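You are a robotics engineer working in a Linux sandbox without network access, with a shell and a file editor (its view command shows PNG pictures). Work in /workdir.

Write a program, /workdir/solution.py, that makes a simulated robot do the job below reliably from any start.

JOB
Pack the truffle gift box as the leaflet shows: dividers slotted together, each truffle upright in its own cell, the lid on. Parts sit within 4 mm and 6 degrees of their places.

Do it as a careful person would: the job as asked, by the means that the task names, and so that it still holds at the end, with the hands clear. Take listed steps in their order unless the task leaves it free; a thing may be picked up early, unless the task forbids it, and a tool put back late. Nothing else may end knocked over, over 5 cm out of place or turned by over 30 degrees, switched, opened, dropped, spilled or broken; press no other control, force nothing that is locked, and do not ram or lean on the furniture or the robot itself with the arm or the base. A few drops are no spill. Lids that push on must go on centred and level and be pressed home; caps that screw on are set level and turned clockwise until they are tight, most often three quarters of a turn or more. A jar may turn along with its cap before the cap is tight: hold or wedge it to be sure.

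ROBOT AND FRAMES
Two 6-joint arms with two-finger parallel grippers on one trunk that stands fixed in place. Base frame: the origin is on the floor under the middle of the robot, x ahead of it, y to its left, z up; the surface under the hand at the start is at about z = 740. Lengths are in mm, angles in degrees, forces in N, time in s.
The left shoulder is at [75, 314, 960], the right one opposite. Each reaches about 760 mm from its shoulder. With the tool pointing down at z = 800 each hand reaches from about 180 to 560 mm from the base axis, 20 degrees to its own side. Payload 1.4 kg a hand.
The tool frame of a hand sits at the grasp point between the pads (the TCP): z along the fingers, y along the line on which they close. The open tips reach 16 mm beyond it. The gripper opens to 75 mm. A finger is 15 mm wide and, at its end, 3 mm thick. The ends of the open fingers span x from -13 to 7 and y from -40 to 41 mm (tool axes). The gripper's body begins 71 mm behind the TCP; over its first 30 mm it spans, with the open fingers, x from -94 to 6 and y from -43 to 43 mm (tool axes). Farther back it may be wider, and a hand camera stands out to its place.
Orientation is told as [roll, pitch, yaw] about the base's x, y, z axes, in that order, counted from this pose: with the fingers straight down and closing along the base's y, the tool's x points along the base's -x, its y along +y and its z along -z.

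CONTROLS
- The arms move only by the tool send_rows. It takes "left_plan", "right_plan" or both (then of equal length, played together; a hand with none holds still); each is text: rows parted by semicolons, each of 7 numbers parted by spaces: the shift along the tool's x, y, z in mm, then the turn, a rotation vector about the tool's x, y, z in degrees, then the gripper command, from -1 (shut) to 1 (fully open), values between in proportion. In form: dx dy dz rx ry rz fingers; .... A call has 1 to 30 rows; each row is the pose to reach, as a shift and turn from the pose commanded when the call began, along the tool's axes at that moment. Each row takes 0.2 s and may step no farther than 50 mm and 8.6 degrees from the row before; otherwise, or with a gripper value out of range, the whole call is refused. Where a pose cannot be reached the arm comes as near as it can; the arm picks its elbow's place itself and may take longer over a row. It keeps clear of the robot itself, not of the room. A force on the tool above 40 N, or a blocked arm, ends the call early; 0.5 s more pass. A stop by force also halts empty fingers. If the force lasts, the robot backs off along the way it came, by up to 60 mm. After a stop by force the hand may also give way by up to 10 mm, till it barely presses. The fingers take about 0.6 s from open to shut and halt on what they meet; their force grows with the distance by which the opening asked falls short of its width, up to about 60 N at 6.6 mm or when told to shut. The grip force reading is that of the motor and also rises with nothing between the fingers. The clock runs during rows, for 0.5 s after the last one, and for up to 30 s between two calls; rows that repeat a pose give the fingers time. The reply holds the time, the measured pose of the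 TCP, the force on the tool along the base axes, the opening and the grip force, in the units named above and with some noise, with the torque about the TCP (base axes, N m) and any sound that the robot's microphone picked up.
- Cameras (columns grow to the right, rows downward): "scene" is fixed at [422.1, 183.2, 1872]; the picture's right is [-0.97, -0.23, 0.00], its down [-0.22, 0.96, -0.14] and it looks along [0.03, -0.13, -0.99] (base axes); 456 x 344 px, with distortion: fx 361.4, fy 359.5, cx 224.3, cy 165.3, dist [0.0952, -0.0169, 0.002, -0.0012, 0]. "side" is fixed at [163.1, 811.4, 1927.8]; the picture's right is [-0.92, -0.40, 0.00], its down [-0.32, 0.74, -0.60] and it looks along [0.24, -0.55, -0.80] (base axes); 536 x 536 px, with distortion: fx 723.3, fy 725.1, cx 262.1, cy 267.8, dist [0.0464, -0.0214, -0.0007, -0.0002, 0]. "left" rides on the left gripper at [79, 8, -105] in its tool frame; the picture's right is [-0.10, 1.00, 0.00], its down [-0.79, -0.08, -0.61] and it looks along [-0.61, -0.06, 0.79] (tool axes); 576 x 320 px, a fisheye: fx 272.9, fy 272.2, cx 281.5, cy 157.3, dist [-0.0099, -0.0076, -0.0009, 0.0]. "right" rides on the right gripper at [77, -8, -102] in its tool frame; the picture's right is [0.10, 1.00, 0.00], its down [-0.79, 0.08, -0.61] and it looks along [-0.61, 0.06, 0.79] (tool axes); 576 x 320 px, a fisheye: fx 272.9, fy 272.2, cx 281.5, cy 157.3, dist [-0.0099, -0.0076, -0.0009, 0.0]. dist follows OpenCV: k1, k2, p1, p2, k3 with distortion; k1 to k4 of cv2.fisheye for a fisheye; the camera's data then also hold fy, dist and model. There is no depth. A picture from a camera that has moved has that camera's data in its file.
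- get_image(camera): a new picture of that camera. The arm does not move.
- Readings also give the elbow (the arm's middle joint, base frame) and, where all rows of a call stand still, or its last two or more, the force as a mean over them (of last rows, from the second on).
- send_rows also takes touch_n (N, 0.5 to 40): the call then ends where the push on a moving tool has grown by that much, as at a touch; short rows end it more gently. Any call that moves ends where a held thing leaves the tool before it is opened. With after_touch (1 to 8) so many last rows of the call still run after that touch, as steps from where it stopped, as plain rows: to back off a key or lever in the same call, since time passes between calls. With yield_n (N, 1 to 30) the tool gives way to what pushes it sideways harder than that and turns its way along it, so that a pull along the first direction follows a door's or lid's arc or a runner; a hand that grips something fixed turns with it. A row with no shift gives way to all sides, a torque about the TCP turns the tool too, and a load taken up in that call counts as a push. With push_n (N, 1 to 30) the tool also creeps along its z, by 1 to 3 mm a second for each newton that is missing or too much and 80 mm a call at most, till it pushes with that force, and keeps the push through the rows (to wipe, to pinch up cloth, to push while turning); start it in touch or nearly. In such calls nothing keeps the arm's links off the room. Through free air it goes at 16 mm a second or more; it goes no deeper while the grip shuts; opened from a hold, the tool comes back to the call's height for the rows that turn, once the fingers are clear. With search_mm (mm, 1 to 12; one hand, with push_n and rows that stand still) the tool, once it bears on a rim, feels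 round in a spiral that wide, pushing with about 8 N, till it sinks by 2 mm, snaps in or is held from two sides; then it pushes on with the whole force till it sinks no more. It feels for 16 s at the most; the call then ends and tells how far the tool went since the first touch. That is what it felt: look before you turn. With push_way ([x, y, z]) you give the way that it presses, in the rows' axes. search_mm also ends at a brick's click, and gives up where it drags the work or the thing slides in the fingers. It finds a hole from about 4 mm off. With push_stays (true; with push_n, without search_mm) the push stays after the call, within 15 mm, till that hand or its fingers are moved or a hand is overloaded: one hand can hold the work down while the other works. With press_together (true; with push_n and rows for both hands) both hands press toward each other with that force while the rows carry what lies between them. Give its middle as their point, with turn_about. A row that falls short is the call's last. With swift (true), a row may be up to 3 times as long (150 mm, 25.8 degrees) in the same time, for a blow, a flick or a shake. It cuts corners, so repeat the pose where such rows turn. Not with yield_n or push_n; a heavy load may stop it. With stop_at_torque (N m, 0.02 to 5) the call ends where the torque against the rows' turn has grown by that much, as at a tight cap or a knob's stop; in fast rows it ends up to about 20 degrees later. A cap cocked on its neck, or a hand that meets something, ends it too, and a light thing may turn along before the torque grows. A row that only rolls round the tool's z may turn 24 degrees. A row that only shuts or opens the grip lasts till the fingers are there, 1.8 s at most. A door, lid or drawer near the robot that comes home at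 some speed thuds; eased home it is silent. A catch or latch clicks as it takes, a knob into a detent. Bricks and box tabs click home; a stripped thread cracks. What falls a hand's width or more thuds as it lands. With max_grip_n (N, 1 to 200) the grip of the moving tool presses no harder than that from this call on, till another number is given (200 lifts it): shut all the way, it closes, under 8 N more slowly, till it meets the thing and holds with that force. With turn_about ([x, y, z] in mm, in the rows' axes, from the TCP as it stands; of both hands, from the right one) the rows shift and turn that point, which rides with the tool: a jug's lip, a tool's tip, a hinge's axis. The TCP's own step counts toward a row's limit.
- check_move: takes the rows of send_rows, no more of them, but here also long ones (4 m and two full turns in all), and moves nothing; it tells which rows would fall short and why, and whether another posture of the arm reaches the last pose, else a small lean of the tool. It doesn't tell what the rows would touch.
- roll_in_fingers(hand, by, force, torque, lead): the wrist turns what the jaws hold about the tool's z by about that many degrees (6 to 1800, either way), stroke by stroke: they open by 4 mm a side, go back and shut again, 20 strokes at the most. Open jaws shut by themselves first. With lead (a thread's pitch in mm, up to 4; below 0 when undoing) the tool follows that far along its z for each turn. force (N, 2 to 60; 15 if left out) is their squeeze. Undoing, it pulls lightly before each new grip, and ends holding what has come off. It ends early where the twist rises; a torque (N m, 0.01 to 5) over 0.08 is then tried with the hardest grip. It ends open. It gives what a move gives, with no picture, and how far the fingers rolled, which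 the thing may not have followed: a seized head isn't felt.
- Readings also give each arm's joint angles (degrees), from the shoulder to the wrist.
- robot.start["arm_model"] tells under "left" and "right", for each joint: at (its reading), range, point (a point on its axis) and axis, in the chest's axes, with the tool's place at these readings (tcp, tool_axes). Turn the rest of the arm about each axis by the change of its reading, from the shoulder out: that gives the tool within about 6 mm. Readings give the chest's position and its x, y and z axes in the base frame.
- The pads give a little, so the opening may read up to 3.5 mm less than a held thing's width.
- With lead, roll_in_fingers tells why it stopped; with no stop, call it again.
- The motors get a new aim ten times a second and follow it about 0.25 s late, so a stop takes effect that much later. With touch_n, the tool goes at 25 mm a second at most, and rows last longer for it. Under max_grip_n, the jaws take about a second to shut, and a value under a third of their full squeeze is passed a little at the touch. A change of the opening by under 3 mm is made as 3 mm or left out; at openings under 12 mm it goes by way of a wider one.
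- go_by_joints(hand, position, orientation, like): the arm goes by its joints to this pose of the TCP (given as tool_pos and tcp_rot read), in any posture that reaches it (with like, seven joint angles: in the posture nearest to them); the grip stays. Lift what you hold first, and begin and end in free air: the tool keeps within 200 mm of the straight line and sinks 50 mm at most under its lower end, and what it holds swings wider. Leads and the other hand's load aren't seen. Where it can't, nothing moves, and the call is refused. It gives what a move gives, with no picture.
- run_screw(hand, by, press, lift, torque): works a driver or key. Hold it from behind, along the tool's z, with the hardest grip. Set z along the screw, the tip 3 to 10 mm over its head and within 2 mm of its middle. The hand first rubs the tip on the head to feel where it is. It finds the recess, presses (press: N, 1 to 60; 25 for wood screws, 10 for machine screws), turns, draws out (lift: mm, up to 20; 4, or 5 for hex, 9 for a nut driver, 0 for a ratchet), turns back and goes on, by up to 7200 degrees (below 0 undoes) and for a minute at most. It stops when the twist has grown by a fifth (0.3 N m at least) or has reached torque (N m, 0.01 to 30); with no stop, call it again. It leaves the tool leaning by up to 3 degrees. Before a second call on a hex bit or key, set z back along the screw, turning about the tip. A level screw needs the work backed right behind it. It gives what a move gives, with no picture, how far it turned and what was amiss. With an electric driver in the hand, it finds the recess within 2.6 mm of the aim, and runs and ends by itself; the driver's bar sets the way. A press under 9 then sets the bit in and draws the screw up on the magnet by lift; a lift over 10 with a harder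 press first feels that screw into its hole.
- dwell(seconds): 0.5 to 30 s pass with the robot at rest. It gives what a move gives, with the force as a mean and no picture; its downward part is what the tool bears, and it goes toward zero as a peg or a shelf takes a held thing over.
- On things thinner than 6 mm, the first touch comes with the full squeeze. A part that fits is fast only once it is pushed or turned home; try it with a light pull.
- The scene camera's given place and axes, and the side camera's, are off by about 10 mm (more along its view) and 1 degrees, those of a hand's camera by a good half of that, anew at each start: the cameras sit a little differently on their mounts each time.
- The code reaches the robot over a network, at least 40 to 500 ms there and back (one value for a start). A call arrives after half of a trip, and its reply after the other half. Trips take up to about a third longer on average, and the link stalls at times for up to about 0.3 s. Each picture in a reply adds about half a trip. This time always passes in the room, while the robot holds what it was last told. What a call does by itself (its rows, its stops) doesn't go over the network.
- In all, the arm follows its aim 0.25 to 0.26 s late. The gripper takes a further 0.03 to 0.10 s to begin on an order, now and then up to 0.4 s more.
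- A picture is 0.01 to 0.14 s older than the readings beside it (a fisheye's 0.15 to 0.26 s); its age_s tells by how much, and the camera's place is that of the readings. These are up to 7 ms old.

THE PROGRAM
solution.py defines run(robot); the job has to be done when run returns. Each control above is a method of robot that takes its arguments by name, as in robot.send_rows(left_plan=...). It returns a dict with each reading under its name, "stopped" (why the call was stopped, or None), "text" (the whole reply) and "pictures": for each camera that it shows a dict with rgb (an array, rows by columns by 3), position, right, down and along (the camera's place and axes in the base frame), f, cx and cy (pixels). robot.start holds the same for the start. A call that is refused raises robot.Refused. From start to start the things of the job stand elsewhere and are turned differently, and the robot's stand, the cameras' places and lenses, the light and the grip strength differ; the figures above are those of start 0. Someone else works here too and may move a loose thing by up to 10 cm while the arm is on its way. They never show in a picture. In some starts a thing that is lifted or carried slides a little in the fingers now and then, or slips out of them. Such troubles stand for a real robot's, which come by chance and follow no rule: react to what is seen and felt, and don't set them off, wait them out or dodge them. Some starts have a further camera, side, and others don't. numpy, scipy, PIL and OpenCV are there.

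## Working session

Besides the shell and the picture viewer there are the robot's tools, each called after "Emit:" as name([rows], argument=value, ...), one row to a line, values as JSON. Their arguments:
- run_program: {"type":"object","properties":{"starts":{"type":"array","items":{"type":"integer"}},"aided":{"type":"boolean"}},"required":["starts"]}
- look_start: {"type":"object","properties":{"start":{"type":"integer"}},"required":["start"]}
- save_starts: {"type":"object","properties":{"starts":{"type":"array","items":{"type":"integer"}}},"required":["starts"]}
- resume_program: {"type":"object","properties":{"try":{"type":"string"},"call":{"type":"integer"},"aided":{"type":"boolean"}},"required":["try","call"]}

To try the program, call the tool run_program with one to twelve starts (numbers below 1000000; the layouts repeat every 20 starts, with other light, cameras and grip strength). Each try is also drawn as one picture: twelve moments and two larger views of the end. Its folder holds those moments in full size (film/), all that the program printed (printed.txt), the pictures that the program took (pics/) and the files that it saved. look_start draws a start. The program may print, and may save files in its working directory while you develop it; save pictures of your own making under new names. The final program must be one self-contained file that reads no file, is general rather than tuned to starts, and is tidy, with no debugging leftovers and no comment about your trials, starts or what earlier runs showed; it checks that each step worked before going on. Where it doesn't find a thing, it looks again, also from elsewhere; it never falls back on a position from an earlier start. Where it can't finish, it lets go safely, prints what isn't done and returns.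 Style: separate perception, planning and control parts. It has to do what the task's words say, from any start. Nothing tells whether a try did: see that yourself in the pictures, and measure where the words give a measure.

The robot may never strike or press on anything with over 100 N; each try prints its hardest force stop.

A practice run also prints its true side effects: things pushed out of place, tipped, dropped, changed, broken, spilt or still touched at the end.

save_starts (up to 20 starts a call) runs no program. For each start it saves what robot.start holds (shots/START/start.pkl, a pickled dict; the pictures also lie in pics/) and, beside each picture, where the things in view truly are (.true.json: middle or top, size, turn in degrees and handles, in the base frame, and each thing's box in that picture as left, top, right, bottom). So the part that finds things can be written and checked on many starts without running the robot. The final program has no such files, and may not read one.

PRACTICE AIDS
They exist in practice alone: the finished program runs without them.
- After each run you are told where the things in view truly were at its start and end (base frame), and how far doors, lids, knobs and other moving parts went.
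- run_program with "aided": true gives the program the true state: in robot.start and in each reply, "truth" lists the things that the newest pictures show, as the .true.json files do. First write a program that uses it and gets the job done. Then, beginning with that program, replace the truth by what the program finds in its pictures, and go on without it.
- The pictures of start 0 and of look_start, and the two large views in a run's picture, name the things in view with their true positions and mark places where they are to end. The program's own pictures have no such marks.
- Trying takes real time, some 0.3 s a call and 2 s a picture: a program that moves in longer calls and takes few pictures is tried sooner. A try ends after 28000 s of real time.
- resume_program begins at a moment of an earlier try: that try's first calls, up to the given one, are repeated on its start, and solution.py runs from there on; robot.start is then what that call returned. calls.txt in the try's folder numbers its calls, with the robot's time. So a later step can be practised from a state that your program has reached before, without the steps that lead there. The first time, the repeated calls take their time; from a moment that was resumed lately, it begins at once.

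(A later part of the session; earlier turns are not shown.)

View /tmp/a.png

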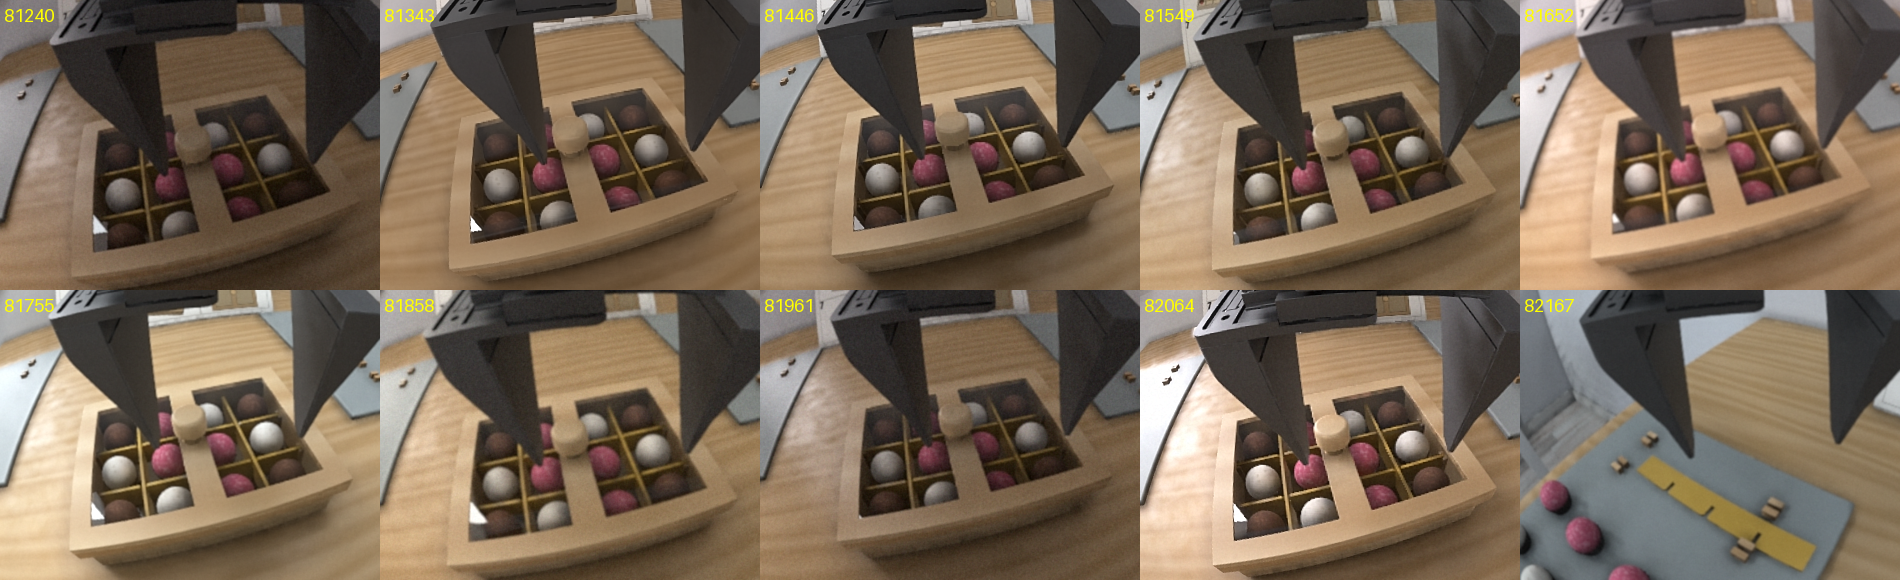

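```bash
cd /workdir && ls runs | tail -15; ls runs/082* | head -40; cat dev/off.py; cat dev/ends.py
```

```text
081_start7015
081_start7016
081_start7017
081_start7018
081_start7019
082_start81240
082_start81343
082_start81446
082_start81549
082_start81652
082_start81755
082_start81858
082_start81961
082_start82064
082_start82167
runs/082_start81240:
calls.txt
film
film.png
pics
printed.txt
solution.py

runs/082_start81343:
calls.txt
film
film.png
pics
printed.txt
solution.py

runs/082_start81446:
calls.txt
film
film.png
pics
printed.txt
solution.py

runs/082_start81549:
calls.txt
film
film.png
pics
printed.txt
solution.py

runs/082_start81652:
calls.txt
film
film.png
pics
printed.txt
solution.py

import numpy as np,sys
def check(name,box,yaw,cards,truffles):
    box=np.array(box,float); C=np.array(cards,float); P=np.array(truffles,float)-box
    a=np.radians(yaw); R=np.array([[np.cos(a),-np.sin(a)],[np.sin(a),np.cos(a)]])
    q=P@R; e=np.hypot(q[:,0]-(np.floor(q[:,0]/42)+.5)*42,q[:,1]-np.round(q[:,1]/42)*42)
    c=(C[:,:2]-box)@R
    ec=[np.hypot(u,abs(v)-21) for u,v in c[:2]]+[np.hypot(u-np.round(u/42)*42,v) for u,v in c[2:]]
    ang=np.abs((C[:,2]-yaw+45)%90-45)
    print(name,'truffles max %.1f'%e.max(),e.round(1),'cards max %.1f mm %.0f deg'%(max(ec),ang.max()))
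import sys,glob
from PIL import Image, ImageDraw
rs=sorted(sum((glob.glob(f'/workdir/runs/{a}*') for a in sys.argv[1:]),[]))
W=Image.new('RGB',(380*5,290*((len(rs)+4)//5)))
for k,r in enumerate(rs):
    f=sorted(glob.glob(r+'/pics/*_left.png'),key=lambda p:int(p.split('/')[-1].split('_')[0]))[-1]
    i=Image.open(f).rotate(180).crop((60,30,440,320)); ImageDraw.Draw(i).text((4,4),r.split('start')[-1],fill='yellow',font_size=18); W.paste(i,(380*(k%5),290*(k//5)))
W.save('/tmp/a.png')
```

```bash
cd /workdir && cat runs/082_start82167/printed.txt; wc -l runs/082_start82167/calls.txt; cat src/70_skills.py
```

```text
Trouble (place a long divider): the left arm was stopped: stopped in row 4 (left hand): the held thing left the tool; the commanded pose is now the measured one
Trouble (place a long divider): the left arm was stopped: stopped in row 3 (left hand): the held thing left the tool; the commanded pose is now the measured one
Trouble (place a long divider): can't get at the lost long divider
Trouble (place a long divider): can't get at the lost long divider
Trouble (place a long divider): can't get at the lost long divider
Not done: place a long divider
Not done: place a short divider
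Not done: place a short divider
Not done: place a short divider
Not done: place a carob truffle
Not done: place a carob truffle
Not done: place a carob truffle
Not done: place a carob truffle
Not done: place a coconut truffle
Not done: place a coconut truffle
Not done: place a coconut truffle
Not done: place a coconut truffle
Not done: place a raspberry truffle
Not done: place a raspberry truffle
Not done: place a raspberry truffle
Not done: place a raspberry truffle
Not done: push the left tray back
Not done: push the right tray back
Not done: check the truffles
Not done: match the arms
Not done: put the lid on
Not done: check the truffles under the lid
200 runs/082_start82167/calls.txt


def wake(arm):
    """Parks the arm and finds how its camera sits."""
    with suppress(Trouble):
        arm.swing_to(parking_pose(arm.side))
    for yaw in (0, -25, 25):
        arm.move(parking_pose(arm.side) @ turn(z=yaw * arm.side))
        shots = []
        for opening in (20, 45, Arm.OPEN):
            arm.fingers(opening)
            shots.append((arm.eye.picture(), arm.opening))
        if arm.eye.fit_mount(shots):
            break


def find(arm, site):
    """Looks for the box or the lid where it is thought to be and where it last was, from one side after the other."""
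    arm.attend(site)
    guesses = [site.pose] + [T for T in [site.last_seen] if T is not None and apart(T, site.pose) > 40]
    for ahead, aside, height, yaw in ((-80, 0, 110, 0), (-110, 50, 160, -20), (-110, -50, 160, 20)):
        for site.pose in (T for T in guesses if T[1, 3] * arm.side > -170):
            arm.move(viewpoint(arm, site.pose, ahead, aside, height, yaw, 20), opening=Arm.OPEN)
            if arm.eye.look(site, (UNKNOWN, FAR), least=0.55):
                return
    raise Trouble("can't find the " + site.name)


def hover_over(arm, site, plan_grip, heights, opening):
    """Comes down over a site, looking at each height, and plans anew if it has been shifted. Returns the grip."""
    for _ in range(4):
        grip = plan_grip()
        for height in heights:
            arm.move(shift(z=height) @ site.pose @ grip, opening=opening)
            arm.see(site)
            if apart(arm.pose, site.pose @ grip) > 15:
                break
        else:
            return grip
    raise Trouble("the looks at the %s don't agree" % site.name)


def fetch_box(arm, box):
    """Draws the box to the work place by an end wall."""
    end = inverse(box.pose) @ facing(box.pose, 90 * arm.side)
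    depth, opening = (9, 14) if box.things else (12, 30)
    grip = hover_over(arm, box, lambda: end @ wall_grip(arm, box.pose @ end, depth), (45, 18), opening)
    arm.move(box.pose @ grip, step=15, touching=True)
    arm.fingers(2.5, rest=4)
    box.pose = flat_pose(*WORK_PLACE, TABLE_Z, 90 * arm.side) @ inverse(end)
    arm.move(shift(z=1) @ box.pose @ grip, step=15, touching=True)
    arm.fingers(min(opening, 20))
    arm.move(shift(z=50) @ arm.pose)


def calibrate(arm, box):
    """Learns the arm's errors by looking at the box from three sides."""
    sightings = []
    arm.attend(box)
    for ahead, aside, height, yaw in ((-60, 0, 110, 0), (-20, 55, 90, -35), (-20, -55, 90, 35)):
        arm.move(viewpoint(arm, box.pose, ahead, aside, height, yaw), opening=Arm.OPEN)
        arm.see(box, *((NEAR, UNKNOWN) if sightings else (UNKNOWN, FAR)))
        sightings.append((arm.read_pose, inverse(arm.pose) @ box.pose))
        if not arm.eye.learn(box, sightings):
            arm.set_errors(np.zeros(3), np.zeros(3))
            raise Trouble("the looks at the box don't agree")


def look_round(arm, site, stances, spot=np.eye(4)):
    """Views of a spot in the site's frame, posed in that frame."""
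    views = []
    arm.attend(site)
    for ahead, aside, height, yaw in stances:
        arm.move(viewpoint(arm, site.pose @ spot, ahead, aside, height + spot[2, 3], yaw), opening=Arm.OPEN)
        view = arm.eye.look(site, [(*spread, 1.5, 0.4) for spread in ((4, 1) if views else (18, 2.5), (35, 6))])
        views += [view] if view else []
    if not views:
        raise Trouble("can't find the " + site.name)
    return views


def next_stances(tray):
    tray.surveys += 1
    return ROUND_TRAY + SURVEY_SHIFTS[(tray.surveys - 1) % len(SURVEY_SHIFTS)]


def survey(arm, tray, box, lid):
    """Finds the dividers and the truffles on the tray and next to it."""
    tray.earlier, tray.things = tray.truffles or tray.earlier, []
    views = look_round(arm, tray, next_stances(tray))
    survey_tray(tray, views, box, lid)
    arm.eye.grey = views[0].grey
    note("survey", tell(tray))


def seek_card(arm, tray, box, kind):
    """Finds a card that was lost on its way from the tray to the box; returns it and the site that it is near."""
    for site, stances in ((tray, next_stances(tray)), (box, ROUND_BOX)):
        middle = spot_card(site, without_cards(look_round(arm, site, stances), site, (tray, box)))
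        if middle is not None:
            views = without_cards(look_round(arm, site, ROUND_CARD, middle), site, (tray, box))
            card = find_dropped(views, kind, middle, parts_of((tray, box), site.pose))
            if card:
                note("sought", (site.pose @ card.place @ shift(z=11))[:3, 3], heading(site.pose @ card.place), float(lean_of(card.place)), truth(kind, site.pose @ card.place))
                return site, card
    raise Trouble("can't find the lost " + kind)


def aim_at(arm, site, thing, grip, heights, opening):
    """Comes down over a thing, looking at each height; grip is the tool's pose in the thing's frame."""
    arm.attend(site)
    for height in heights:
        for _ in range(3):
            arm.move(shift(z=height) @ site.pose @ thing.place @ grip, opening=opening)
            if site.fit(thing, [arm.see(site, NEAR)], (4, 3, 1)) < 0.45:
                raise Trouble("lost sight of the " + thing.kind)
            if apart(arm.pose, site.pose @ thing.place @ grip) < 3 + height / 8:
                break


def pull_tray(arm, tray, wanted):
    """Draws the tray near by a divider, till the hand can take all of them upright."""
    def reach_with(card, way, spare):
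        return arm.reaches(shift(-way, 0, 60) @ tray.pose @ card.place @ card_pinch(card.shape), spare)

    cards = sorted((thing for thing in tray.things if isinstance(thing.shape, Divider)), key=tray.distance)
    for card in cards:
        card.place = facing_on(tray, card.place, -45 * arm.side)
    if reach_with(wanted, 0, 8):
        return
    way = next((way for way in range(0, 200, 10) if reach_with(cards[-1], way, 22)), None)
    if way is None:
        raise Trouble("can't reach the " + wanted.kind)
    start = tray.pose @ cards[0].place
    hook = inverse(start) @ least_lean(arm, lambda roll: card_grip(start, depth=11, roll=roll * arm.side))
    aim_at(arm, tray, cards[0], hook, (70, 25), 18)
    start = tray.pose @ cards[0].place
    tray.home = tray.pose if tray.home is None else tray.home
    arm.move(start @ hook, step=15)
    # The wrist bends under the pull and would lift the card, so the path sinks.
    end = card_grip(shift(-way - 35, -8 * arm.side) @ start, depth=20)
    arm.move(shift(-30, 0, -8) @ start @ hook, end, step=10, touching=True)
    slack = shift(6) @ card_grip(flat_pose(*arm.pose[:2, 3], start[2, 3], heading(start)), depth=18)
    arm.move(slack, step=10, touching=True)
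    tray.pose = shift(*(arm.pose[:2, 3] - start[:2, 3]) + (3, 0)) @ tray.pose
    arm.rise(45)
    arm.see(tray, (8, 3, 2, 0.5))
    note("pulled", tray.pose[:3, 3], heading(tray.pose), truth("long"))


def return_tray(arm, tray):
    """Pushes the tray back to where it stood, with a fingertip on each side of its near edge's middle."""
    arm.attend(tray)
    for _ in range(4):
        arm.move(viewpoint(arm, tray.pose, -125, 0, 130), opening=Arm.OPEN)
        arm.see(tray, (10, 4, 1.5, 0.4))
        note("pushed", tray.pose[:3, 3], heading(tray.pose), tray.home[:3, 3], heading(tray.home))
        if apart(tray.pose, tray.home) < 30:
            return
        edge = (-TRAY_SIZE[0], 0, 2)
        start, end = facing(tray.pose, 0) @ tips_at(edge), facing(tray.home, 0) @ tips_at(edge, pitch=10)
        arm.move(shift(-14, 0, 70) @ start, shift(-14, 0, 20) @ start)
        arm.move(shift(-14) @ start, shift(15) @ start, shift(25) @ end, step=10, touching=True)
        tray.pose = shift(*(arm.pose[:2, 3] - start[:2, 3])) @ tray.pose
        arm.move(shift(-20) @ arm.pose, shift(-20, 0, 70) @ arm.pose)
    raise Trouble("the %s doesn't slide back" % tray.name)


def see_box(arm, box, **options):
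    """The two arms' errors differ, so this allows more than the box is fetched to."""
    view = arm.see(box, **options)
    if not at_work_place(box, 70, 22):
        raise Trouble("the box has moved")
    return view


def offset(arm, box, place, **options):
    """Looks how far the load is from a place in the box, along that place's axes."""
    miss = untwist(inverse(place) @ arm.eye.hand_in(see_box(arm, box, **options)) @ arm.load.held)
    note("offset", miss, truth("box"), truth(arm.load.kind, box.pose @ place))
    return miss


def check_grip(arm):
    """A thick load has gone if the fingers shut; a pinched one if the grip stays slack, also one step narrower."""
    load = arm.load
    for remedy in (arm.move, arm.nudge):
        if arm.pinching and arm.grip_force < SLACK:
            remedy()
    gone = arm.grip_force < SLACK if arm.pinching else arm.opening < 16
    arm.load = None if gone else load
    if gone:
        raise Trouble("the %s isn't in the fingers" % load.kind)


def check_load(arm, view):
    """Finds whether the load is still in the fingers, and how it lies there now."""
    load = arm.load
    if load.shape in UPRIGHT.values():
        held = arm.eye.card_in_hand(view, load.shape, load.held)
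        if held is None:
            arm.load = None
            raise Trouble("the %s isn't in the fingers" % load.kind)
    else:
        check_grip(arm)
        held = arm.eye.in_hand(view, TRUFFLE, load.held, (2, 0.3, 2, 0.01, 0.01, 0.01)) if load.shape is TRUFFLE else None
    load.held = load.held if held is None else held


def put_back(arm):
    """Sets the load down where it was taken from."""
    site = arm.load.source
    arm.attend(site)
    down = arm.carrying_to(site.pose @ arm.load.place)
    arm.move(at_height(arm.pose, TABLE_Z + 110), at_height(down, TABLE_Z + 110), touching=True)
    arm.move(down, step=10, touching=True)
    arm.let_go(arm.opening + 8)
    arm.rise(60, step=15)


def straddle_card(arm, site, card):
    """Sets the fingers astride a card's top. If it leans, they lean half as much, and their closing does the rest."""
    card.place = facing_on(site, card.place, -45 * arm.side)
    lean = lean_of(card.place)
    grip = card_pinch(card.shape, -lean / 2)
    aim_at(arm, site, card, grip, (45, 14), 14 + abs(lean) / 5)
    arm.settle(site.pose @ card.place @ grip, within=1.2)
    error = untwist(inverse(site.pose @ card.place) @ arm.pose @ inverse(grip))
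    card.held = inverse(twist(error * IN_PLANE) @ card_pinch(card.shape))


def take_card(arm, site, card):
    straddle_card(arm, site, card)
    arm.grip(site, card, 30)
    arm.rise(12, step=4, rest=0, touching=True)
    arm.rise(60)


def take_lying_card(arm, site, card, tray, box):
    """Lifts a card by its edges, so lightly that it doesn't buckle."""
    if card.place[2, 1] * arm.side < 0:
        card.place = card.place @ turn(z=180)
    grip = edge_pinch(arm, site, card, box, parts_of((tray, box)))
    hover_over(arm, site, lambda: card.place @ grip, (50, 18), ASTRIDE)
    arm.move(site.pose @ card.place @ grip, step=5, touching=True)
    arm.rise(max(arm.pose[2, 3] - arm.goal[2, 3], 0), touching=True)
    card.shape, card.held = Dropped(card.shape), inverse(grip)
    arm.grip(site, card, 4)
    arm.rise(12, step=4, rest=0, touching=True)
    arm.rise(58, step=15)
    check_grip(arm)


def hand_over(giver, taker, box):
    """Turns a card that is held by its edges upright, and passes it to the other hand, which takes it by its faces."""
    giver.attend(box)
    giver.move(*(giver.carrying_to(meeting_place(giver, box, *stage)) for stage in ((90, 160), (20, 0))), step=20)
    check_grip(giver)
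    air = Site("air", AIR)
    air.pose = shift(z=TABLE_Z)
    middle = inverse(air.pose) @ giver.pose @ giver.load.held @ shift(z=CARD_HEIGHT / 2)
    taker.attend(box)
    card = find_dropped(look_round(taker, air, ROUND_CARD, middle), giver.load.kind, middle, [])
    note("meet", (air.pose @ middle)[:3, 3], card and ((air.pose @ card.place @ shift(z=11))[:3, 3], heading(card.place), float(lean_of(card.place))), truth(giver.load.kind, middle))
    if not card or abs(lean_of(card.place)) > STEEPEST:
        raise Trouble("lost sight of the " + giver.load.kind)
    straddle_card(taker, air, card)
    with suppress(Trouble):   # the card may turn out of the giver's light grip, which is told as a loss
        taker.shut(30)
    taker.grip(air, card, 30)
    card.source, card.place = giver.load.source, giver.load.place
    giver.let_go(ASTRIDE)
    giver.move(giver.goal @ shift(z=-50), step=15)
    taker.rise(25)
    giver.park()


def carry_over(arm, box, place):
    """Brings the load to a place over the box, also if the box has been shifted; returns the view from there."""
    arm.attend(box)
    for _ in range(3):
        arm.move(arm.carrying_to(box.pose @ place))
        view = see_box(arm, box)
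        if apart(arm.pose, arm.carrying_to(box.pose @ place)) < 8:
            return view
    raise Trouble("the looks at the box don't agree")


def level_card(arm, box, rest, press):
    """Stands the card on something flat, so that it turns level in a light grip."""
    card = arm.load
    check_load(arm, carry_over(arm, box, at_height(rest, CLEAR)))
    arm.move(arm.carrying_to(box.pose @ at_height(rest, WINDOW + 12)), arm.carrying_to(box.pose @ shift(z=-press) @ rest),
             step=10, touching=True, max_grip_n=5)
    believed = arm.eye.hand_in(see_box(arm, box, keep=False)) @ card.held
    slip = untwist(inverse(believed) @ flat_pose(*believed[:2, 3], rest[2, 3], heading(believed)))
    note("level", slip, truth(card.kind, box.pose @ rest))
    if slip[2] < -8:
        raise Trouble("the %s doesn't get down into the box" % card.kind)
    card.held = card.held @ twist(slip * IN_PLANE)
    arm.fingers(0, rest=2, max_grip_n=60)
    arm.move(arm.carrying_to(box.pose @ at_height(rest, WINDOW + 2)), step=10)
    see_box(arm, box)


def skew(card, miss):
    """How far the card's worse end is off its line."""
    return abs(miss[1]) + card.shape.half * abs(np.radians(miss[5]))


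def line_up_card(arm, box, hover):
    """Turns the card straight between the walls, which centre it lengthwise, and brings it over its slots.

    Each correction ends on the way down, so that the joints' friction acts as it will in the slots.
    Returns False if the card has come to rest on something.
    """
    card, goal = arm.load, arm.carrying_to(box.pose @ hover)
    arm.move(shift(z=2) @ goal, step=7, rest=0, touching=True)
    for _ in range(5):
        arm.move(shift(z=6) @ goal, goal, step=7, touching=True)
        miss = offset(arm, box, hover)
        if miss[2] > 2 and arm.force[2] > 6:
            return False
        card.held = card.held @ shift(np.clip(miss[0], -1, 1) - miss[0])
        if skew(card, miss) < 1.0 and miss[2] < 2:
            break
        goal = arm.steered_to(arm.carrying_to(box.pose @ hover))
    return True


def regrip_card(arm, box, place, height):
    """Takes a new hold of a card that stands in its slots, this far above its place. It may drop meanwhile."""
    grip = card_pinch(arm.load.shape)
    arm.move(shift(z=1) @ arm.pose, touching=True)
    arm.fingers(12)
    arm.settle(box.pose @ shift(z=height / 3) @ place @ grip, within=1.5, tries=2)
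    arm.shut(30)
    arm.load.held = inverse(grip)


def slot_card(arm, box, place):
    """Lowers the card and tells whether it is home. It is pushed only lightly, since it wedges in the box if it tilts.

    If it has slid in the fingers, these may be what keeps it from going home.
    """
    card = arm.load
    arm.sink(HOVER - BOX_WALL + 9)
    miss = offset(arm, box, place, keep=False)
    if 2 < miss[2] < 8:
        arm.rise(-miss[2] - 2, step=3, touching=True)
        miss = offset(arm, box, place, keep=False)
    if skew(card, miss) > 3.5:
        return False
    if 3 <= miss[2] < CARD_HEIGHT - 3.5 and np.linalg.norm((card_pinch(card.shape) @ card.held)[:3, 3]) > 5:
        regrip_card(arm, box, place, miss[2])
    return miss[2] < 3


def set_card(arm, box, place):
    card = arm.load
    for press, aside in ((10, 0), (6, 0), (6, -1), (6, 1), (6, -2), (6, 2)):
        level_card(arm, box, card_rest(card.shape, place), press)
        hover = at_height(place, HOVER) @ shift(y=aside)
        if line_up_card(arm, box, hover) and slot_card(arm, box, place):
            break
        arm.move(*(arm.carrying_to(box.pose @ at_height(hover, z)) for z in (WINDOW, CLEAR)), step=8, touching=True)
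    else:
        raise Trouble("the %s doesn't go home" % card.kind)
    arm.let_go(16)
    arm.rise(50)
    if not find_seated(box, look_into(arm, box), card.kind, place):
        raise Trouble("the %s isn't in its slots" % card.kind)


def take_truffle(arm, tray, truffle, cell):
    grip = truffle_grip(cell)
    truffle.place = inverse(tray.pose) @ facing_arm(arm, tray.pose @ truffle.place)
    aim_at(arm, tray, truffle, grip, (30,), AROUND)
    for _ in range(3):
        arm.move(tray.pose @ truffle.place @ grip, step=10)
        view = arm.see(tray, NEAR)
        if tray.fit(truffle, [view]) < 0.45:
            raise Trouble("lost sight of the " + truffle.kind)
        miss = difference(inverse(truffle.place) @ arm.eye.hand_in(view), grip)
        note("reach", miss)
        if np.all(np.abs(miss[:3]) < (2.0, 2.5, 1.3)):
            break
    else:
        if np.any(np.abs(miss[:3]) > 4):
            raise Trouble("can't get at the " + truffle.kind)
    truffle.held = centred(inverse(arm.eye.hand_in(view)) @ truffle.place, Truffle.CENTRE)
    arm.grip(tray, truffle)
    arm.rise(60, step=15, rest=0, touching=True)
    check_grip(arm)


def steer(arm, box, tool, within, tries):
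    """Works the tool to a pose in the box's frame, by sight."""
    for _ in range(tries):
        miss = difference(arm.eye.hand_in(see_box(arm, box)), tool)
        note("steer", miss)
        if np.hypot(*miss[:2]) < within and -2.5 < miss[2] < 1.3:
            break
        if arm.force[2] > 6:
            raise Trouble("the %s hand doesn't get into the cell" % arm.hand)
        arm.move(arm.steered_to(box.pose @ tool), step=5, touching=True)


def enter_cell(arm, box, tool):
    """Lowers the tool to a pose in the box's frame, with a stop above the dividers."""
    arm.settle(box.pose @ shift(z=12) @ tool, within=1.5, tries=2)
    steer(arm, box, shift(z=12) @ tool, 2.0, 2)
    arm.move(arm.steered_to(box.pose @ tool), step=6, touching=True)
    steer(arm, box, tool, 1.1, 3)


def set_truffle(arm, box, place):
    """Stands the truffle in its cell. The fingers narrow on their way out, so that they can't take the dividers along."""
    truffle = arm.load
    check_load(arm, carry_over(arm, box, shift(z=48) @ place))
    enter_cell(arm, box, place @ shift(*RELEASE) @ inverse(truffle.held))
    check_grip(arm)
    arm.let_go(IN_CELL)
    truffle.place = place
    box.things.append(truffle)
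    arm.rise(13, step=5, touching=True)
    arm.fingers(IN_CELL - 5, rest=2)
    arm.rise(32, step=16)
    view = see_box(arm, box)
    if box.fit(truffle, [view], (3, 3, 1)) < 0.55 or not flavour(box, [view], truffle):
        check_cell(box, look_into(arm, box), place)
    if truffle not in box.things:
        raise Trouble("the %s isn't in its cell" % truffle.kind)
    note("placed", untwist(inverse(place) @ truffle.place)[:2], 1.2, truth("box"), truth(truffle.kind, box.pose @ place))


def centre_truffle(arm, box, truffle, cell):
    tool, opening = centring_pinch(arm, box, truffle, cell)
    arm.attend(box)
    arm.move(at_height(arm.goal, max(arm.goal[2, 3], TABLE_Z + 80)), box.pose @ shift(z=40) @ tool, opening=IN_CELL)
    see_box(arm, box)
    enter_cell(arm, box, tool)
    with suppress(Trouble):   # the fingers may ride over its top, which is told as a loss
        arm.fingers(opening, rest=5, max_grip_n=GENTLE)
    arm.fingers(opening + 7)
    arm.rise(40, step=10)
    box.fit(truffle, [see_box(arm, box)], (3, 3, 1))
    note("centred", truffle.place[:2, 3] - cell[:2, 3], truth(truffle.kind, box.pose @ cell))


def look_into(arm, box, viewpoints=INTO_CELLS):
    views = []
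    arm.attend(box)
    for stance in viewpoints:
        arm.move(viewpoint(arm, box.pose, *stance), opening=Arm.OPEN)
        views.append(see_box(arm, box))
    return views


def take_stray(arm, site, truffle, grip):
    """Takes a truffle from wherever it lies. The hand goes by the truffle alone, since the site may be out of view."""
    spot = Site(truffle.kind, truffle.shape)
    spot.pose = site.pose @ truffle.place
    covers = [(shape, inverse(spot.pose) @ T) for shape, T in obstacles([site], spot.pose)]
    arm.attend(site)
    arm.attend(spot)
    arm.move(at_height(arm.goal, max(arm.goal[2, 3], TABLE_Z + 110)), shift(z=75) @ spot.pose @ grip, opening=AROUND - 3)
    for height, spread in ((45, 8), (22, 4), (0, 3)):
        arm.settle(shift(z=height) @ spot.pose @ grip, within=1.5, tries=2)
        arm.see(spot, (spread, 0.001, 1.5, 0.001), covers=covers)
    arm.settle(spot.pose @ grip, within=1.2, tries=2)
    note("stray", spot.pose[:3, 3], truth("truffle", spot.pose))
    arm.grip(site, truffle)
    arm.rise(60, step=15, rest=0, touching=True)


def take_out(arm, box, truffle, cell):
    """Takes a truffle from a cell, where there is room for the fingers only once it is in the middle."""
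    if apart(truffle.place, cell) > 2:
        centre_truffle(arm, box, truffle, cell)
    tool = cell @ truffle_grip(cell)
    arm.attend(box)
    arm.move(at_height(arm.goal, max(arm.goal[2, 3], TABLE_Z + 80)), box.pose @ shift(z=45) @ tool)
    arm.fingers(AROUND, max_grip_n=200)
    arm.fingers(PINCH + STEP - (1 if truffle.shape is TRUFFLE else 0))   # one step short of a hold; a lying one is wider
    see_box(arm, box)
    enter_cell(arm, box, shift(z=RELEASE[2]) @ tool)
    arm.sink(6)
    note("out", difference(arm.eye.hand_in(see_box(arm, box, keep=False)), tool), arm.force, truth("truffle", box.pose @ cell))
    arm.grip(box, truffle)
    arm.rise(15, step=4, rest=0, touching=True)
    arm.rise(45, step=15, rest=0, touching=True)


def rescue(arm, site, truffle, tray, sites):
    """Stands a stray truffle on a free spot of the tray, as nearly upright as one grip allows."""
    parts = obstacles(sites, site.pose @ truffle.place)
    cell = next((place for _, place in TRUFFLES if site.shape is BOX and in_cell(truffle, place)), None)
    if cell is None:
        grip, last_grip = righting_grips(arm, site.pose @ truffle.place, truffle.shape.axis, parts)
    else:
        cell = facing_on(site, cell, -45 * arm.side)
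        last_grip = truffle_grip(cell)
    spot = free_spot(arm, tray, last_grip, parts)
    if cell is None:
        take_stray(arm, site, truffle, grip)
    else:
        take_out(arm, site, truffle, cell)
    truffle.kind, truffle.source, truffle.place, truffle.held = "stray truffle", tray, shift(z=1) @ spot, inverse(last_grip)
    check_grip(arm)
    put_back(arm)
    tray.things.append(truffle)
    note("rescued", truth("truffle", tray.pose @ spot))


def take_lid(arm, site):
    site.pose = facing(site.pose, 90)
    site.home = site.pose if site.home is None else site.home
    arm.attend(site)
    grip = hover_over(arm, site, lambda: knob_grip(arm, (site.pose, site.home)), (35,), 48)
    arm.move(shift(z=20) @ site.pose @ grip)
    arm.settle(site.pose @ grip, within=1.5)
    hand = arm.eye.hand_in(arm.see(site, NEAR, keep=False))
    note("knob", difference(hand, grip))
    lid = Thing("lid", LID, np.eye(4))
    lid.held = centred(inverse(hand), (0, 0, KNOB_FOOT))
    arm.grip(site, lid, 45)
    arm.rise(24, step=6, rest=0, touching=True)
    arm.move(shift(-130, 0, 78) @ arm.goal, step=15)
    check_grip(arm)


def watch_box(arm, box):
    arm.park()
    arm.attend(box)
    arm.move(watching_pose(arm, box), opening=Arm.OPEN)


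def match_arms(arm, watcher, box):
    """Corrects the arm so that it reckons the box to be where the watching arm does."""
    arm.attend(box)
    arm.move(at_height(arm.goal, max(arm.goal[2, 3], TABLE_Z + 105)), lidding_pose(box), opening=Arm.OPEN)
    hand = arm.eye.hand_in(see_box(arm, box))
    see_box(watcher, box)
    note("match", difference(box.pose @ hand, arm.pose))
    arm.correct(difference(box.pose @ hand, arm.pose))


def see_lid(watcher, box, guess, spread=(2, 2, 2, 1, 1, 1)):
    """The lid's pose in the box's frame."""
    view = watcher.see(box, (2, 0.7, 0.3, 0.1), covers=[(LID, guess)], least=0.3)
    hand = watcher.eye.hand_in(view)
    seen = watcher.eye.in_hand(view, LID, inverse(hand) @ guess, spread, (14, 14, 5, 2, 2, 2))
    if seen is None:
        raise Trouble("lost sight of the lid")
    note("lid", untwist(hand @ seen), truth("box"), truth("lid"))
    return hand @ seen


def is_seated(lid, seat):
    miss = untwist(inverse(seat) @ lid)
    return np.hypot(*miss[:2]) < 3.5 and miss[2] < 2.8 and np.hypot(*miss[3:5]) < 1.3 and abs(miss[5]) < 2.5


def is_closed(watcher, box):
    with suppress(Trouble):
        return is_seated(see_lid(watcher, box, lid_seat(box)), lid_seat(box))
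    return False


def set_lid(arm, watcher, box):
    """Puts the lid on and presses it home, guided by the other hand's camera."""
    def moved(lid, goal, spread=(2, 2, 2, 1, 1, 1), touching=False):
        before = arm.pose
        if touching:
            arm.move(goal, step=3, touching=True)
        else:
            arm.settle(goal, within=0.5)
        check_grip(arm)
        return see_lid(watcher, box, inverse(box.pose) @ arm.pose @ inverse(before) @ box.pose @ lid, spread)

    seat = lid_seat(box)
    arm.attend(box)
    arm.move(*(arm.carrying_to(box.pose @ shift(z=z) @ seat) for z in (75, 25)), step=25)
    check_grip(arm)
    lid = see_lid(watcher, box, shift(z=25) @ seat, (5, 5, 5, 3, 3, 3))
    for aside in ((0, 0), (0, 1), (-1, 0), (1, -1), (0, -1), (1, 0)):
        above = seat @ shift(*aside, LID_SKIRT + 4) @ shift(*LID_LEAD)
        for _ in range(4):
            lid = moved(lid, box.pose @ above @ inverse(box.pose @ lid) @ arm.pose)
            miss = untwist(inverse(above) @ lid)
            if np.abs(miss[:2]).max() + 1.5 * abs(miss[5]) < 0.8:
                break
        lid = moved(lid, shift(z=-LID_SKIRT - 8 - miss[2]) @ arm.goal, (2, 2, 3, 2, 2, 1), touching=True)
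        if is_seated(lid, seat):
            break
        lid = moved(lid, shift(z=LID_SKIRT + 10) @ arm.goal, (2, 2, 3, 2, 2, 1), touching=True)
    else:
        raise Trouble("the lid doesn't go on")
    arm.rise(-10, step=3, touching=True)
    arm.rise(11, touching=True)
    arm.let_go(48)
    arm.rise(70, step=15)
    if not is_closed(watcher, box):
        raise Trouble("the lid didn't stay on")


def jolted_truffles(arm, box):
    """Looks through the lid's panes, and returns the truffles that are off their places."""
    lid = Thing("lid", LID_FRAME, lid_seat(box))
    box.things.append(lid)
    try:
        views = look_into(arm, box)
        seen = [truffle for truffle in box.truffles if box.fit(truffle, views, (3, 3, 1)) > 0.55]
    finally:
        box.things.remove(lid)
    note("through", *["%+.1f,%+.1f" % tuple(t.place[:2, 3] - min((p for _, p in TRUFFLES), key=lambda p: apart(p, t.place))[:2, 3]) for t in seen])
    return [truffle for truffle in seen if min(apart(truffle.place, place) for _, place in TRUFFLES) > JOLTED]
```

View /workdir/runs/082_start82167/film.png

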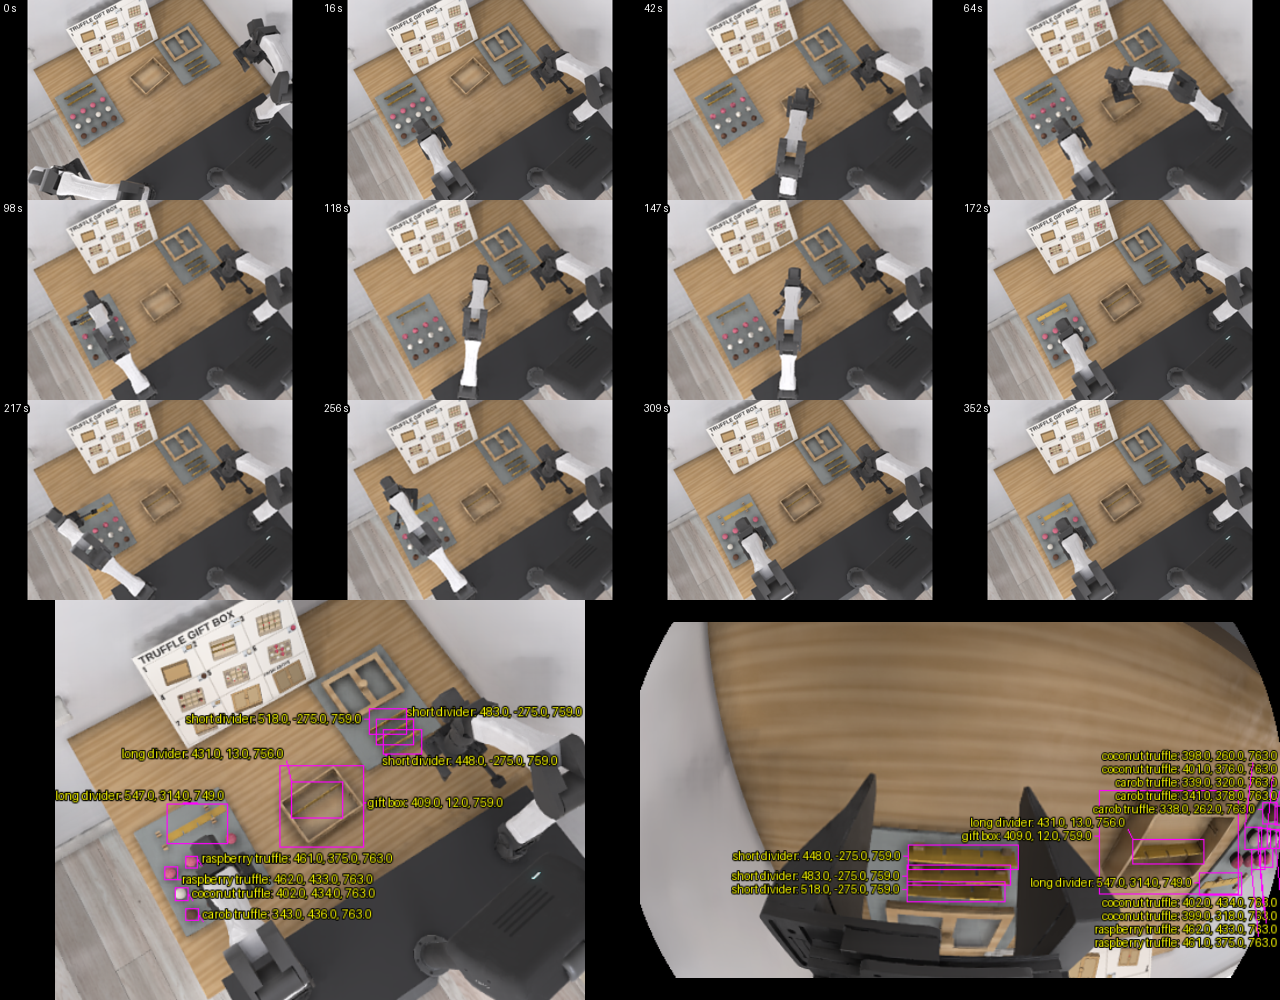

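```bash
cd /workdir && cat src/60_arm.py
```

```text
# ======================================================================
# Control
# ======================================================================

class Trouble(Exception):
    """A step that could not be done."""


class Arm:
    """One arm. Callers give true poses; the readings differ from them by errors that the eye finds."""

    OPEN = 74.8
    pinching = False

    def __init__(self, robot, hand):
        self.robot, self.hand = robot, hand
        self.side = 1 if hand == "left" else -1
        self.chain = Kinematics(self.side)
        self.set_errors(np.zeros(3), np.zeros(3))
        self._take(robot.start)
        self.aim = self.read_pose
        self.asked_opening = self.OPEN
        self.eye = Eye(robot, self)
        self.load = self.site = None

    def _take(self, reply):
        turned = Rotation.from_euler("xyz", reply[self.hand + "_tcp_rot"], degrees=True).as_matrix()
        self.read_pose = pose(reply[self.hand + "_tool_pos"], turned @ FINGERS_DOWN)
        self.opening = reply[self.hand + "_gripper_width"]
        self.force, self.grip_force = np.array(reply[self.hand + "_ft_force"]), reply[self.hand + "_grip_force"]
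        self.reply = reply

    def _call(self, control, **arguments):
        try:
            self._take(control(**arguments))
        except self.robot.Refused as refusal:
            raise Trouble("the %s arm refused: %s" % (self.hand, refusal))

    def set_errors(self, wrist, drift):
        self.offsets = np.concatenate([np.zeros(3), wrist])
        self.drift, self.lean = np.array(drift, float), np.eye(3)
        self.corrections = {}

    def attend(self, site):
        """The errors differ with the posture, so each site keeps its own corrections."""
        self.corrections[self.site] = self.drift, self.lean
        self.site = site
        self.drift, self.lean = self.corrections.get(site, (self.drift, self.lean))

    def correct(self, change):
        self.drift = self.drift + change[:3]
        self.lean = rot(change[3:]) @ self.lean

    def true_pose(self, read):
        T = self.chain.forward(self.chain.solve(read)[0] + self.offsets)
        return pose(T[:3, 3] + self.drift, self.lean @ T[:3, :3])

    def joints_for(self, T):
        q, spare = self.chain.solve(pose(T[:3, 3] - self.drift, self.lean.T @ T[:3, :3]))
        return q - self.offsets, spare

    def reaches(self, T, spare=12.0):
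        """Whether the pose leaves the elbow bent, both as it is read and as it truly is."""
        q, left = self.joints_for(T)
        return min(left, self.chain.solve(T)[1]) >= spare and bool(np.all((q > self.chain.LOW) & (q < self.chain.HIGH)))

    @property
    def pose(self):
        return self.true_pose(self.read_pose)

    @property
    def goal(self):
        """Where the tool would be if nothing touched it."""
        return self.true_pose(self.aim)

    def swing_to(self, goal):
        """A long move through free air, by the joints."""
        read = self.chain.forward(self.joints_for(goal)[0])
        angles = Rotation.from_matrix(read[:3, :3] @ FINGERS_DOWN).as_euler("xyz", degrees=True)
        self._call(self.robot.go_by_joints, hand=self.hand, position=read[:3, 3].tolist(), orientation=angles.tolist())
        self.aim = read if np.linalg.norm(difference(read, self.read_pose)) < 10 else self.read_pose

    def _path(self, goals, step):
        """Poses as read, row by row: the tool goes straight while the wrist turns evenly.

        A nearly straight elbow has to bend fast for a small step, which makes the arm sway; there the rows are shorter.
        """
        here, path, shares = self.goal, [], np.linspace(0, 1, 13)
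        for goal in goals:
            start, end = self.joints_for(here)[0], self.joints_for(goal)[0]
            change = difference(goal, here)

            def joints_at(share):
                R = self.true_pose(self.chain.forward(start + share * (end - start)))[:3, :3]
                return self.joints_for(pose(here[:3, 3] + share * change[:3], R))[0]

            turning = max(np.linalg.norm(change[3:]), abs(end[5] + end[0] - start[5] - start[0]))
            plain = max(np.linalg.norm(change[:3]) / step, turning / min(6.0, step / 2.5), 0.5)
            bending = np.abs(np.diff([joints_at(share)[2] for share in shares])) / 10
            rows = np.cumsum([0, *np.maximum(plain * shares[1], bending)])
            ends = np.linspace(0, rows[-1], int(np.ceil(rows[-1])) + 1)[1:]
            path += [self.chain.forward(joints_at(share)) for share in np.interp(ends, rows, shares)]
            here = goal
        return path

    def move(self, *goals, step=35.0, opening=None, rest=2, touching=False, **options):
        """Goes through the goals; touching tells that the hand may end short of them.

        A move that ends in free air also corrects the estimate of where the motors aim.
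        """
        path = self._path(goals, step) or [self.aim]
        path += [path[-1]] * rest
        if opening is not None:
            self.asked_opening, self.pinching = opening, False
        fingers = np.clip(2 * self.asked_opening / self.OPEN - 1, -1, 1)
        while path:
            part, path = path[:28], path[28:]
            rows = [" ".join("%.3f" % v for v in (*untwist(inverse(self.aim) @ T), fingers)) for T in part]
            self._call(self.robot.send_rows, **{self.hand + "_plan": "; ".join(rows)}, **options)
            self.aim = part[-1]
            miss = difference(self.read_pose, self.aim)
            note("move", self.hand, self.pose[:3, 3], miss, self.force, self.grip_force, self.opening, self.reply["stopped"])
            if self.reply["stopped"]:
                self.aim = self.read_pose
                if "left the tool" in self.reply["stopped"] and not (self.pinching and self.grip_force > HOLD):
                    self.load = None
                raise Trouble("the %s arm was stopped: %s" % (self.hand, self.reply["stopped"]))
        if goals and not touching:
            if miss[2] > 3 and self.force[2] > 9:
                raise Trouble("the %s hand came down on something" % self.hand)
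            short = np.linalg.norm(miss[:3])
            self.aim = displaced(self.aim, miss * (0.5 if short < 6 else 1.0))
            if short > 25:
                raise Trouble("the %s arm doesn't get there" % self.hand)

    def settle(self, goal, within=0.7, tries=4):
        """Goes to the goal and works off what the joints' friction leaves."""
        for _ in range(tries):
            self.move(goal, step=15.0, rest=1)
            miss = difference(self.pose, goal)
            if np.linalg.norm(miss[:3]) < within and np.linalg.norm(miss[3:]) < 0.6 * within:
                break

    def rise(self, by, **options):
        self.move(shift(z=by) @ self.goal, **options)

    def steered_to(self, goal):
        """Where to aim so that the tool gets to the goal, if it trails its aim as it does now."""
        return goal @ inverse(self.pose) @ self.goal

    def sink(self, most):
        """Goes on down in short steps till something bears the tool."""
        free = np.clip(self.force[2], 0.5, 2.5)
        for _ in range(int(most / 3)):
            self.rise(-3, touching=True)
            if self.force[2] > free + 3:
                break

    def fingers(self, opening, rest=3, **options):
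        self.move(opening=opening, rest=rest, **options)

    def shut(self, force):
        self.fingers(0, rest=7, max_grip_n=force)

    def nudge(self):
        """Closes the jaws by their least step. The order lies well within that step, or they may make two."""
        with suppress(Trouble):   # a soft thing that gives is told as a loss
            self.fingers(self.opening - 0.76 * STEP, max_grip_n=200)
        self.pinching = True

    def pinch(self):
        """Takes hold of a truffle. One step too many dents it, so after too light a hold the jaws begin anew, narrower."""
        wide = self.opening
        roomy = wide > PINCH + 3 * STEP
        for narrower in range(4 if roomy else 1):
            if narrower:
                self.fingers(wide, rest=2)
            if roomy:
                self.fingers(PINCH - narrower + 2 * STEP, rest=2, max_grip_n=200)
                self.nudge()
            if not roomy or self.grip_force < HOLD and self.opening > PINCH - narrower + 1.2:
                self.nudge()
            note("pinch", float(narrower), self.opening, self.grip_force)
            if self.grip_force >= HOLD:
                break

    @property
    def closed(self):
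        return self.pinching or self.asked_opening < 14 or self.grip_force > HOLD

    def grip(self, site, thing, force=None):
        """Shuts the fingers on a thing of the site with this force; without one, pinches it."""
        if force:
            self.shut(force)
        else:
            self.pinch()
        site.things = [other for other in site.things if other is not thing]
        self.load, thing.source = thing, site

    def let_go(self, opening):
        """Opens this far, but by no less than what the jaws take for a step."""
        self.fingers(max(opening, self.opening + 0.8 * STEP))
        self.load = None

    def park(self):
        """Goes up and back to the arm's own side, unless it is there."""
        here, goal = self.goal, parking_pose(self.side)
        if np.linalg.norm(difference(self.pose, goal)) > 20:
            self.move(at_height(here, max(here[2, 3], TABLE_Z + 110)), goal)

    def see(self, site, *spreads, **options):
        """Finds the site. A look that fails or corrects the hand by much is repeated: the arm may have swayed."""
        for _ in range(2):
            before = self.pose
            view = self.eye.look(site, spreads or (NEAR, FAR), **options)
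            change = difference(self.pose, before)
            if view and abs(change[2]) < 4.5 and np.linalg.norm(change[3:]) < 1.3:
                break
        if not view:
            raise Trouble("lost sight of the " + site.name)
        return view

    def carrying_to(self, place):
        """The tool pose that has the load at this place."""
        return place @ inverse(self.load.held)
```

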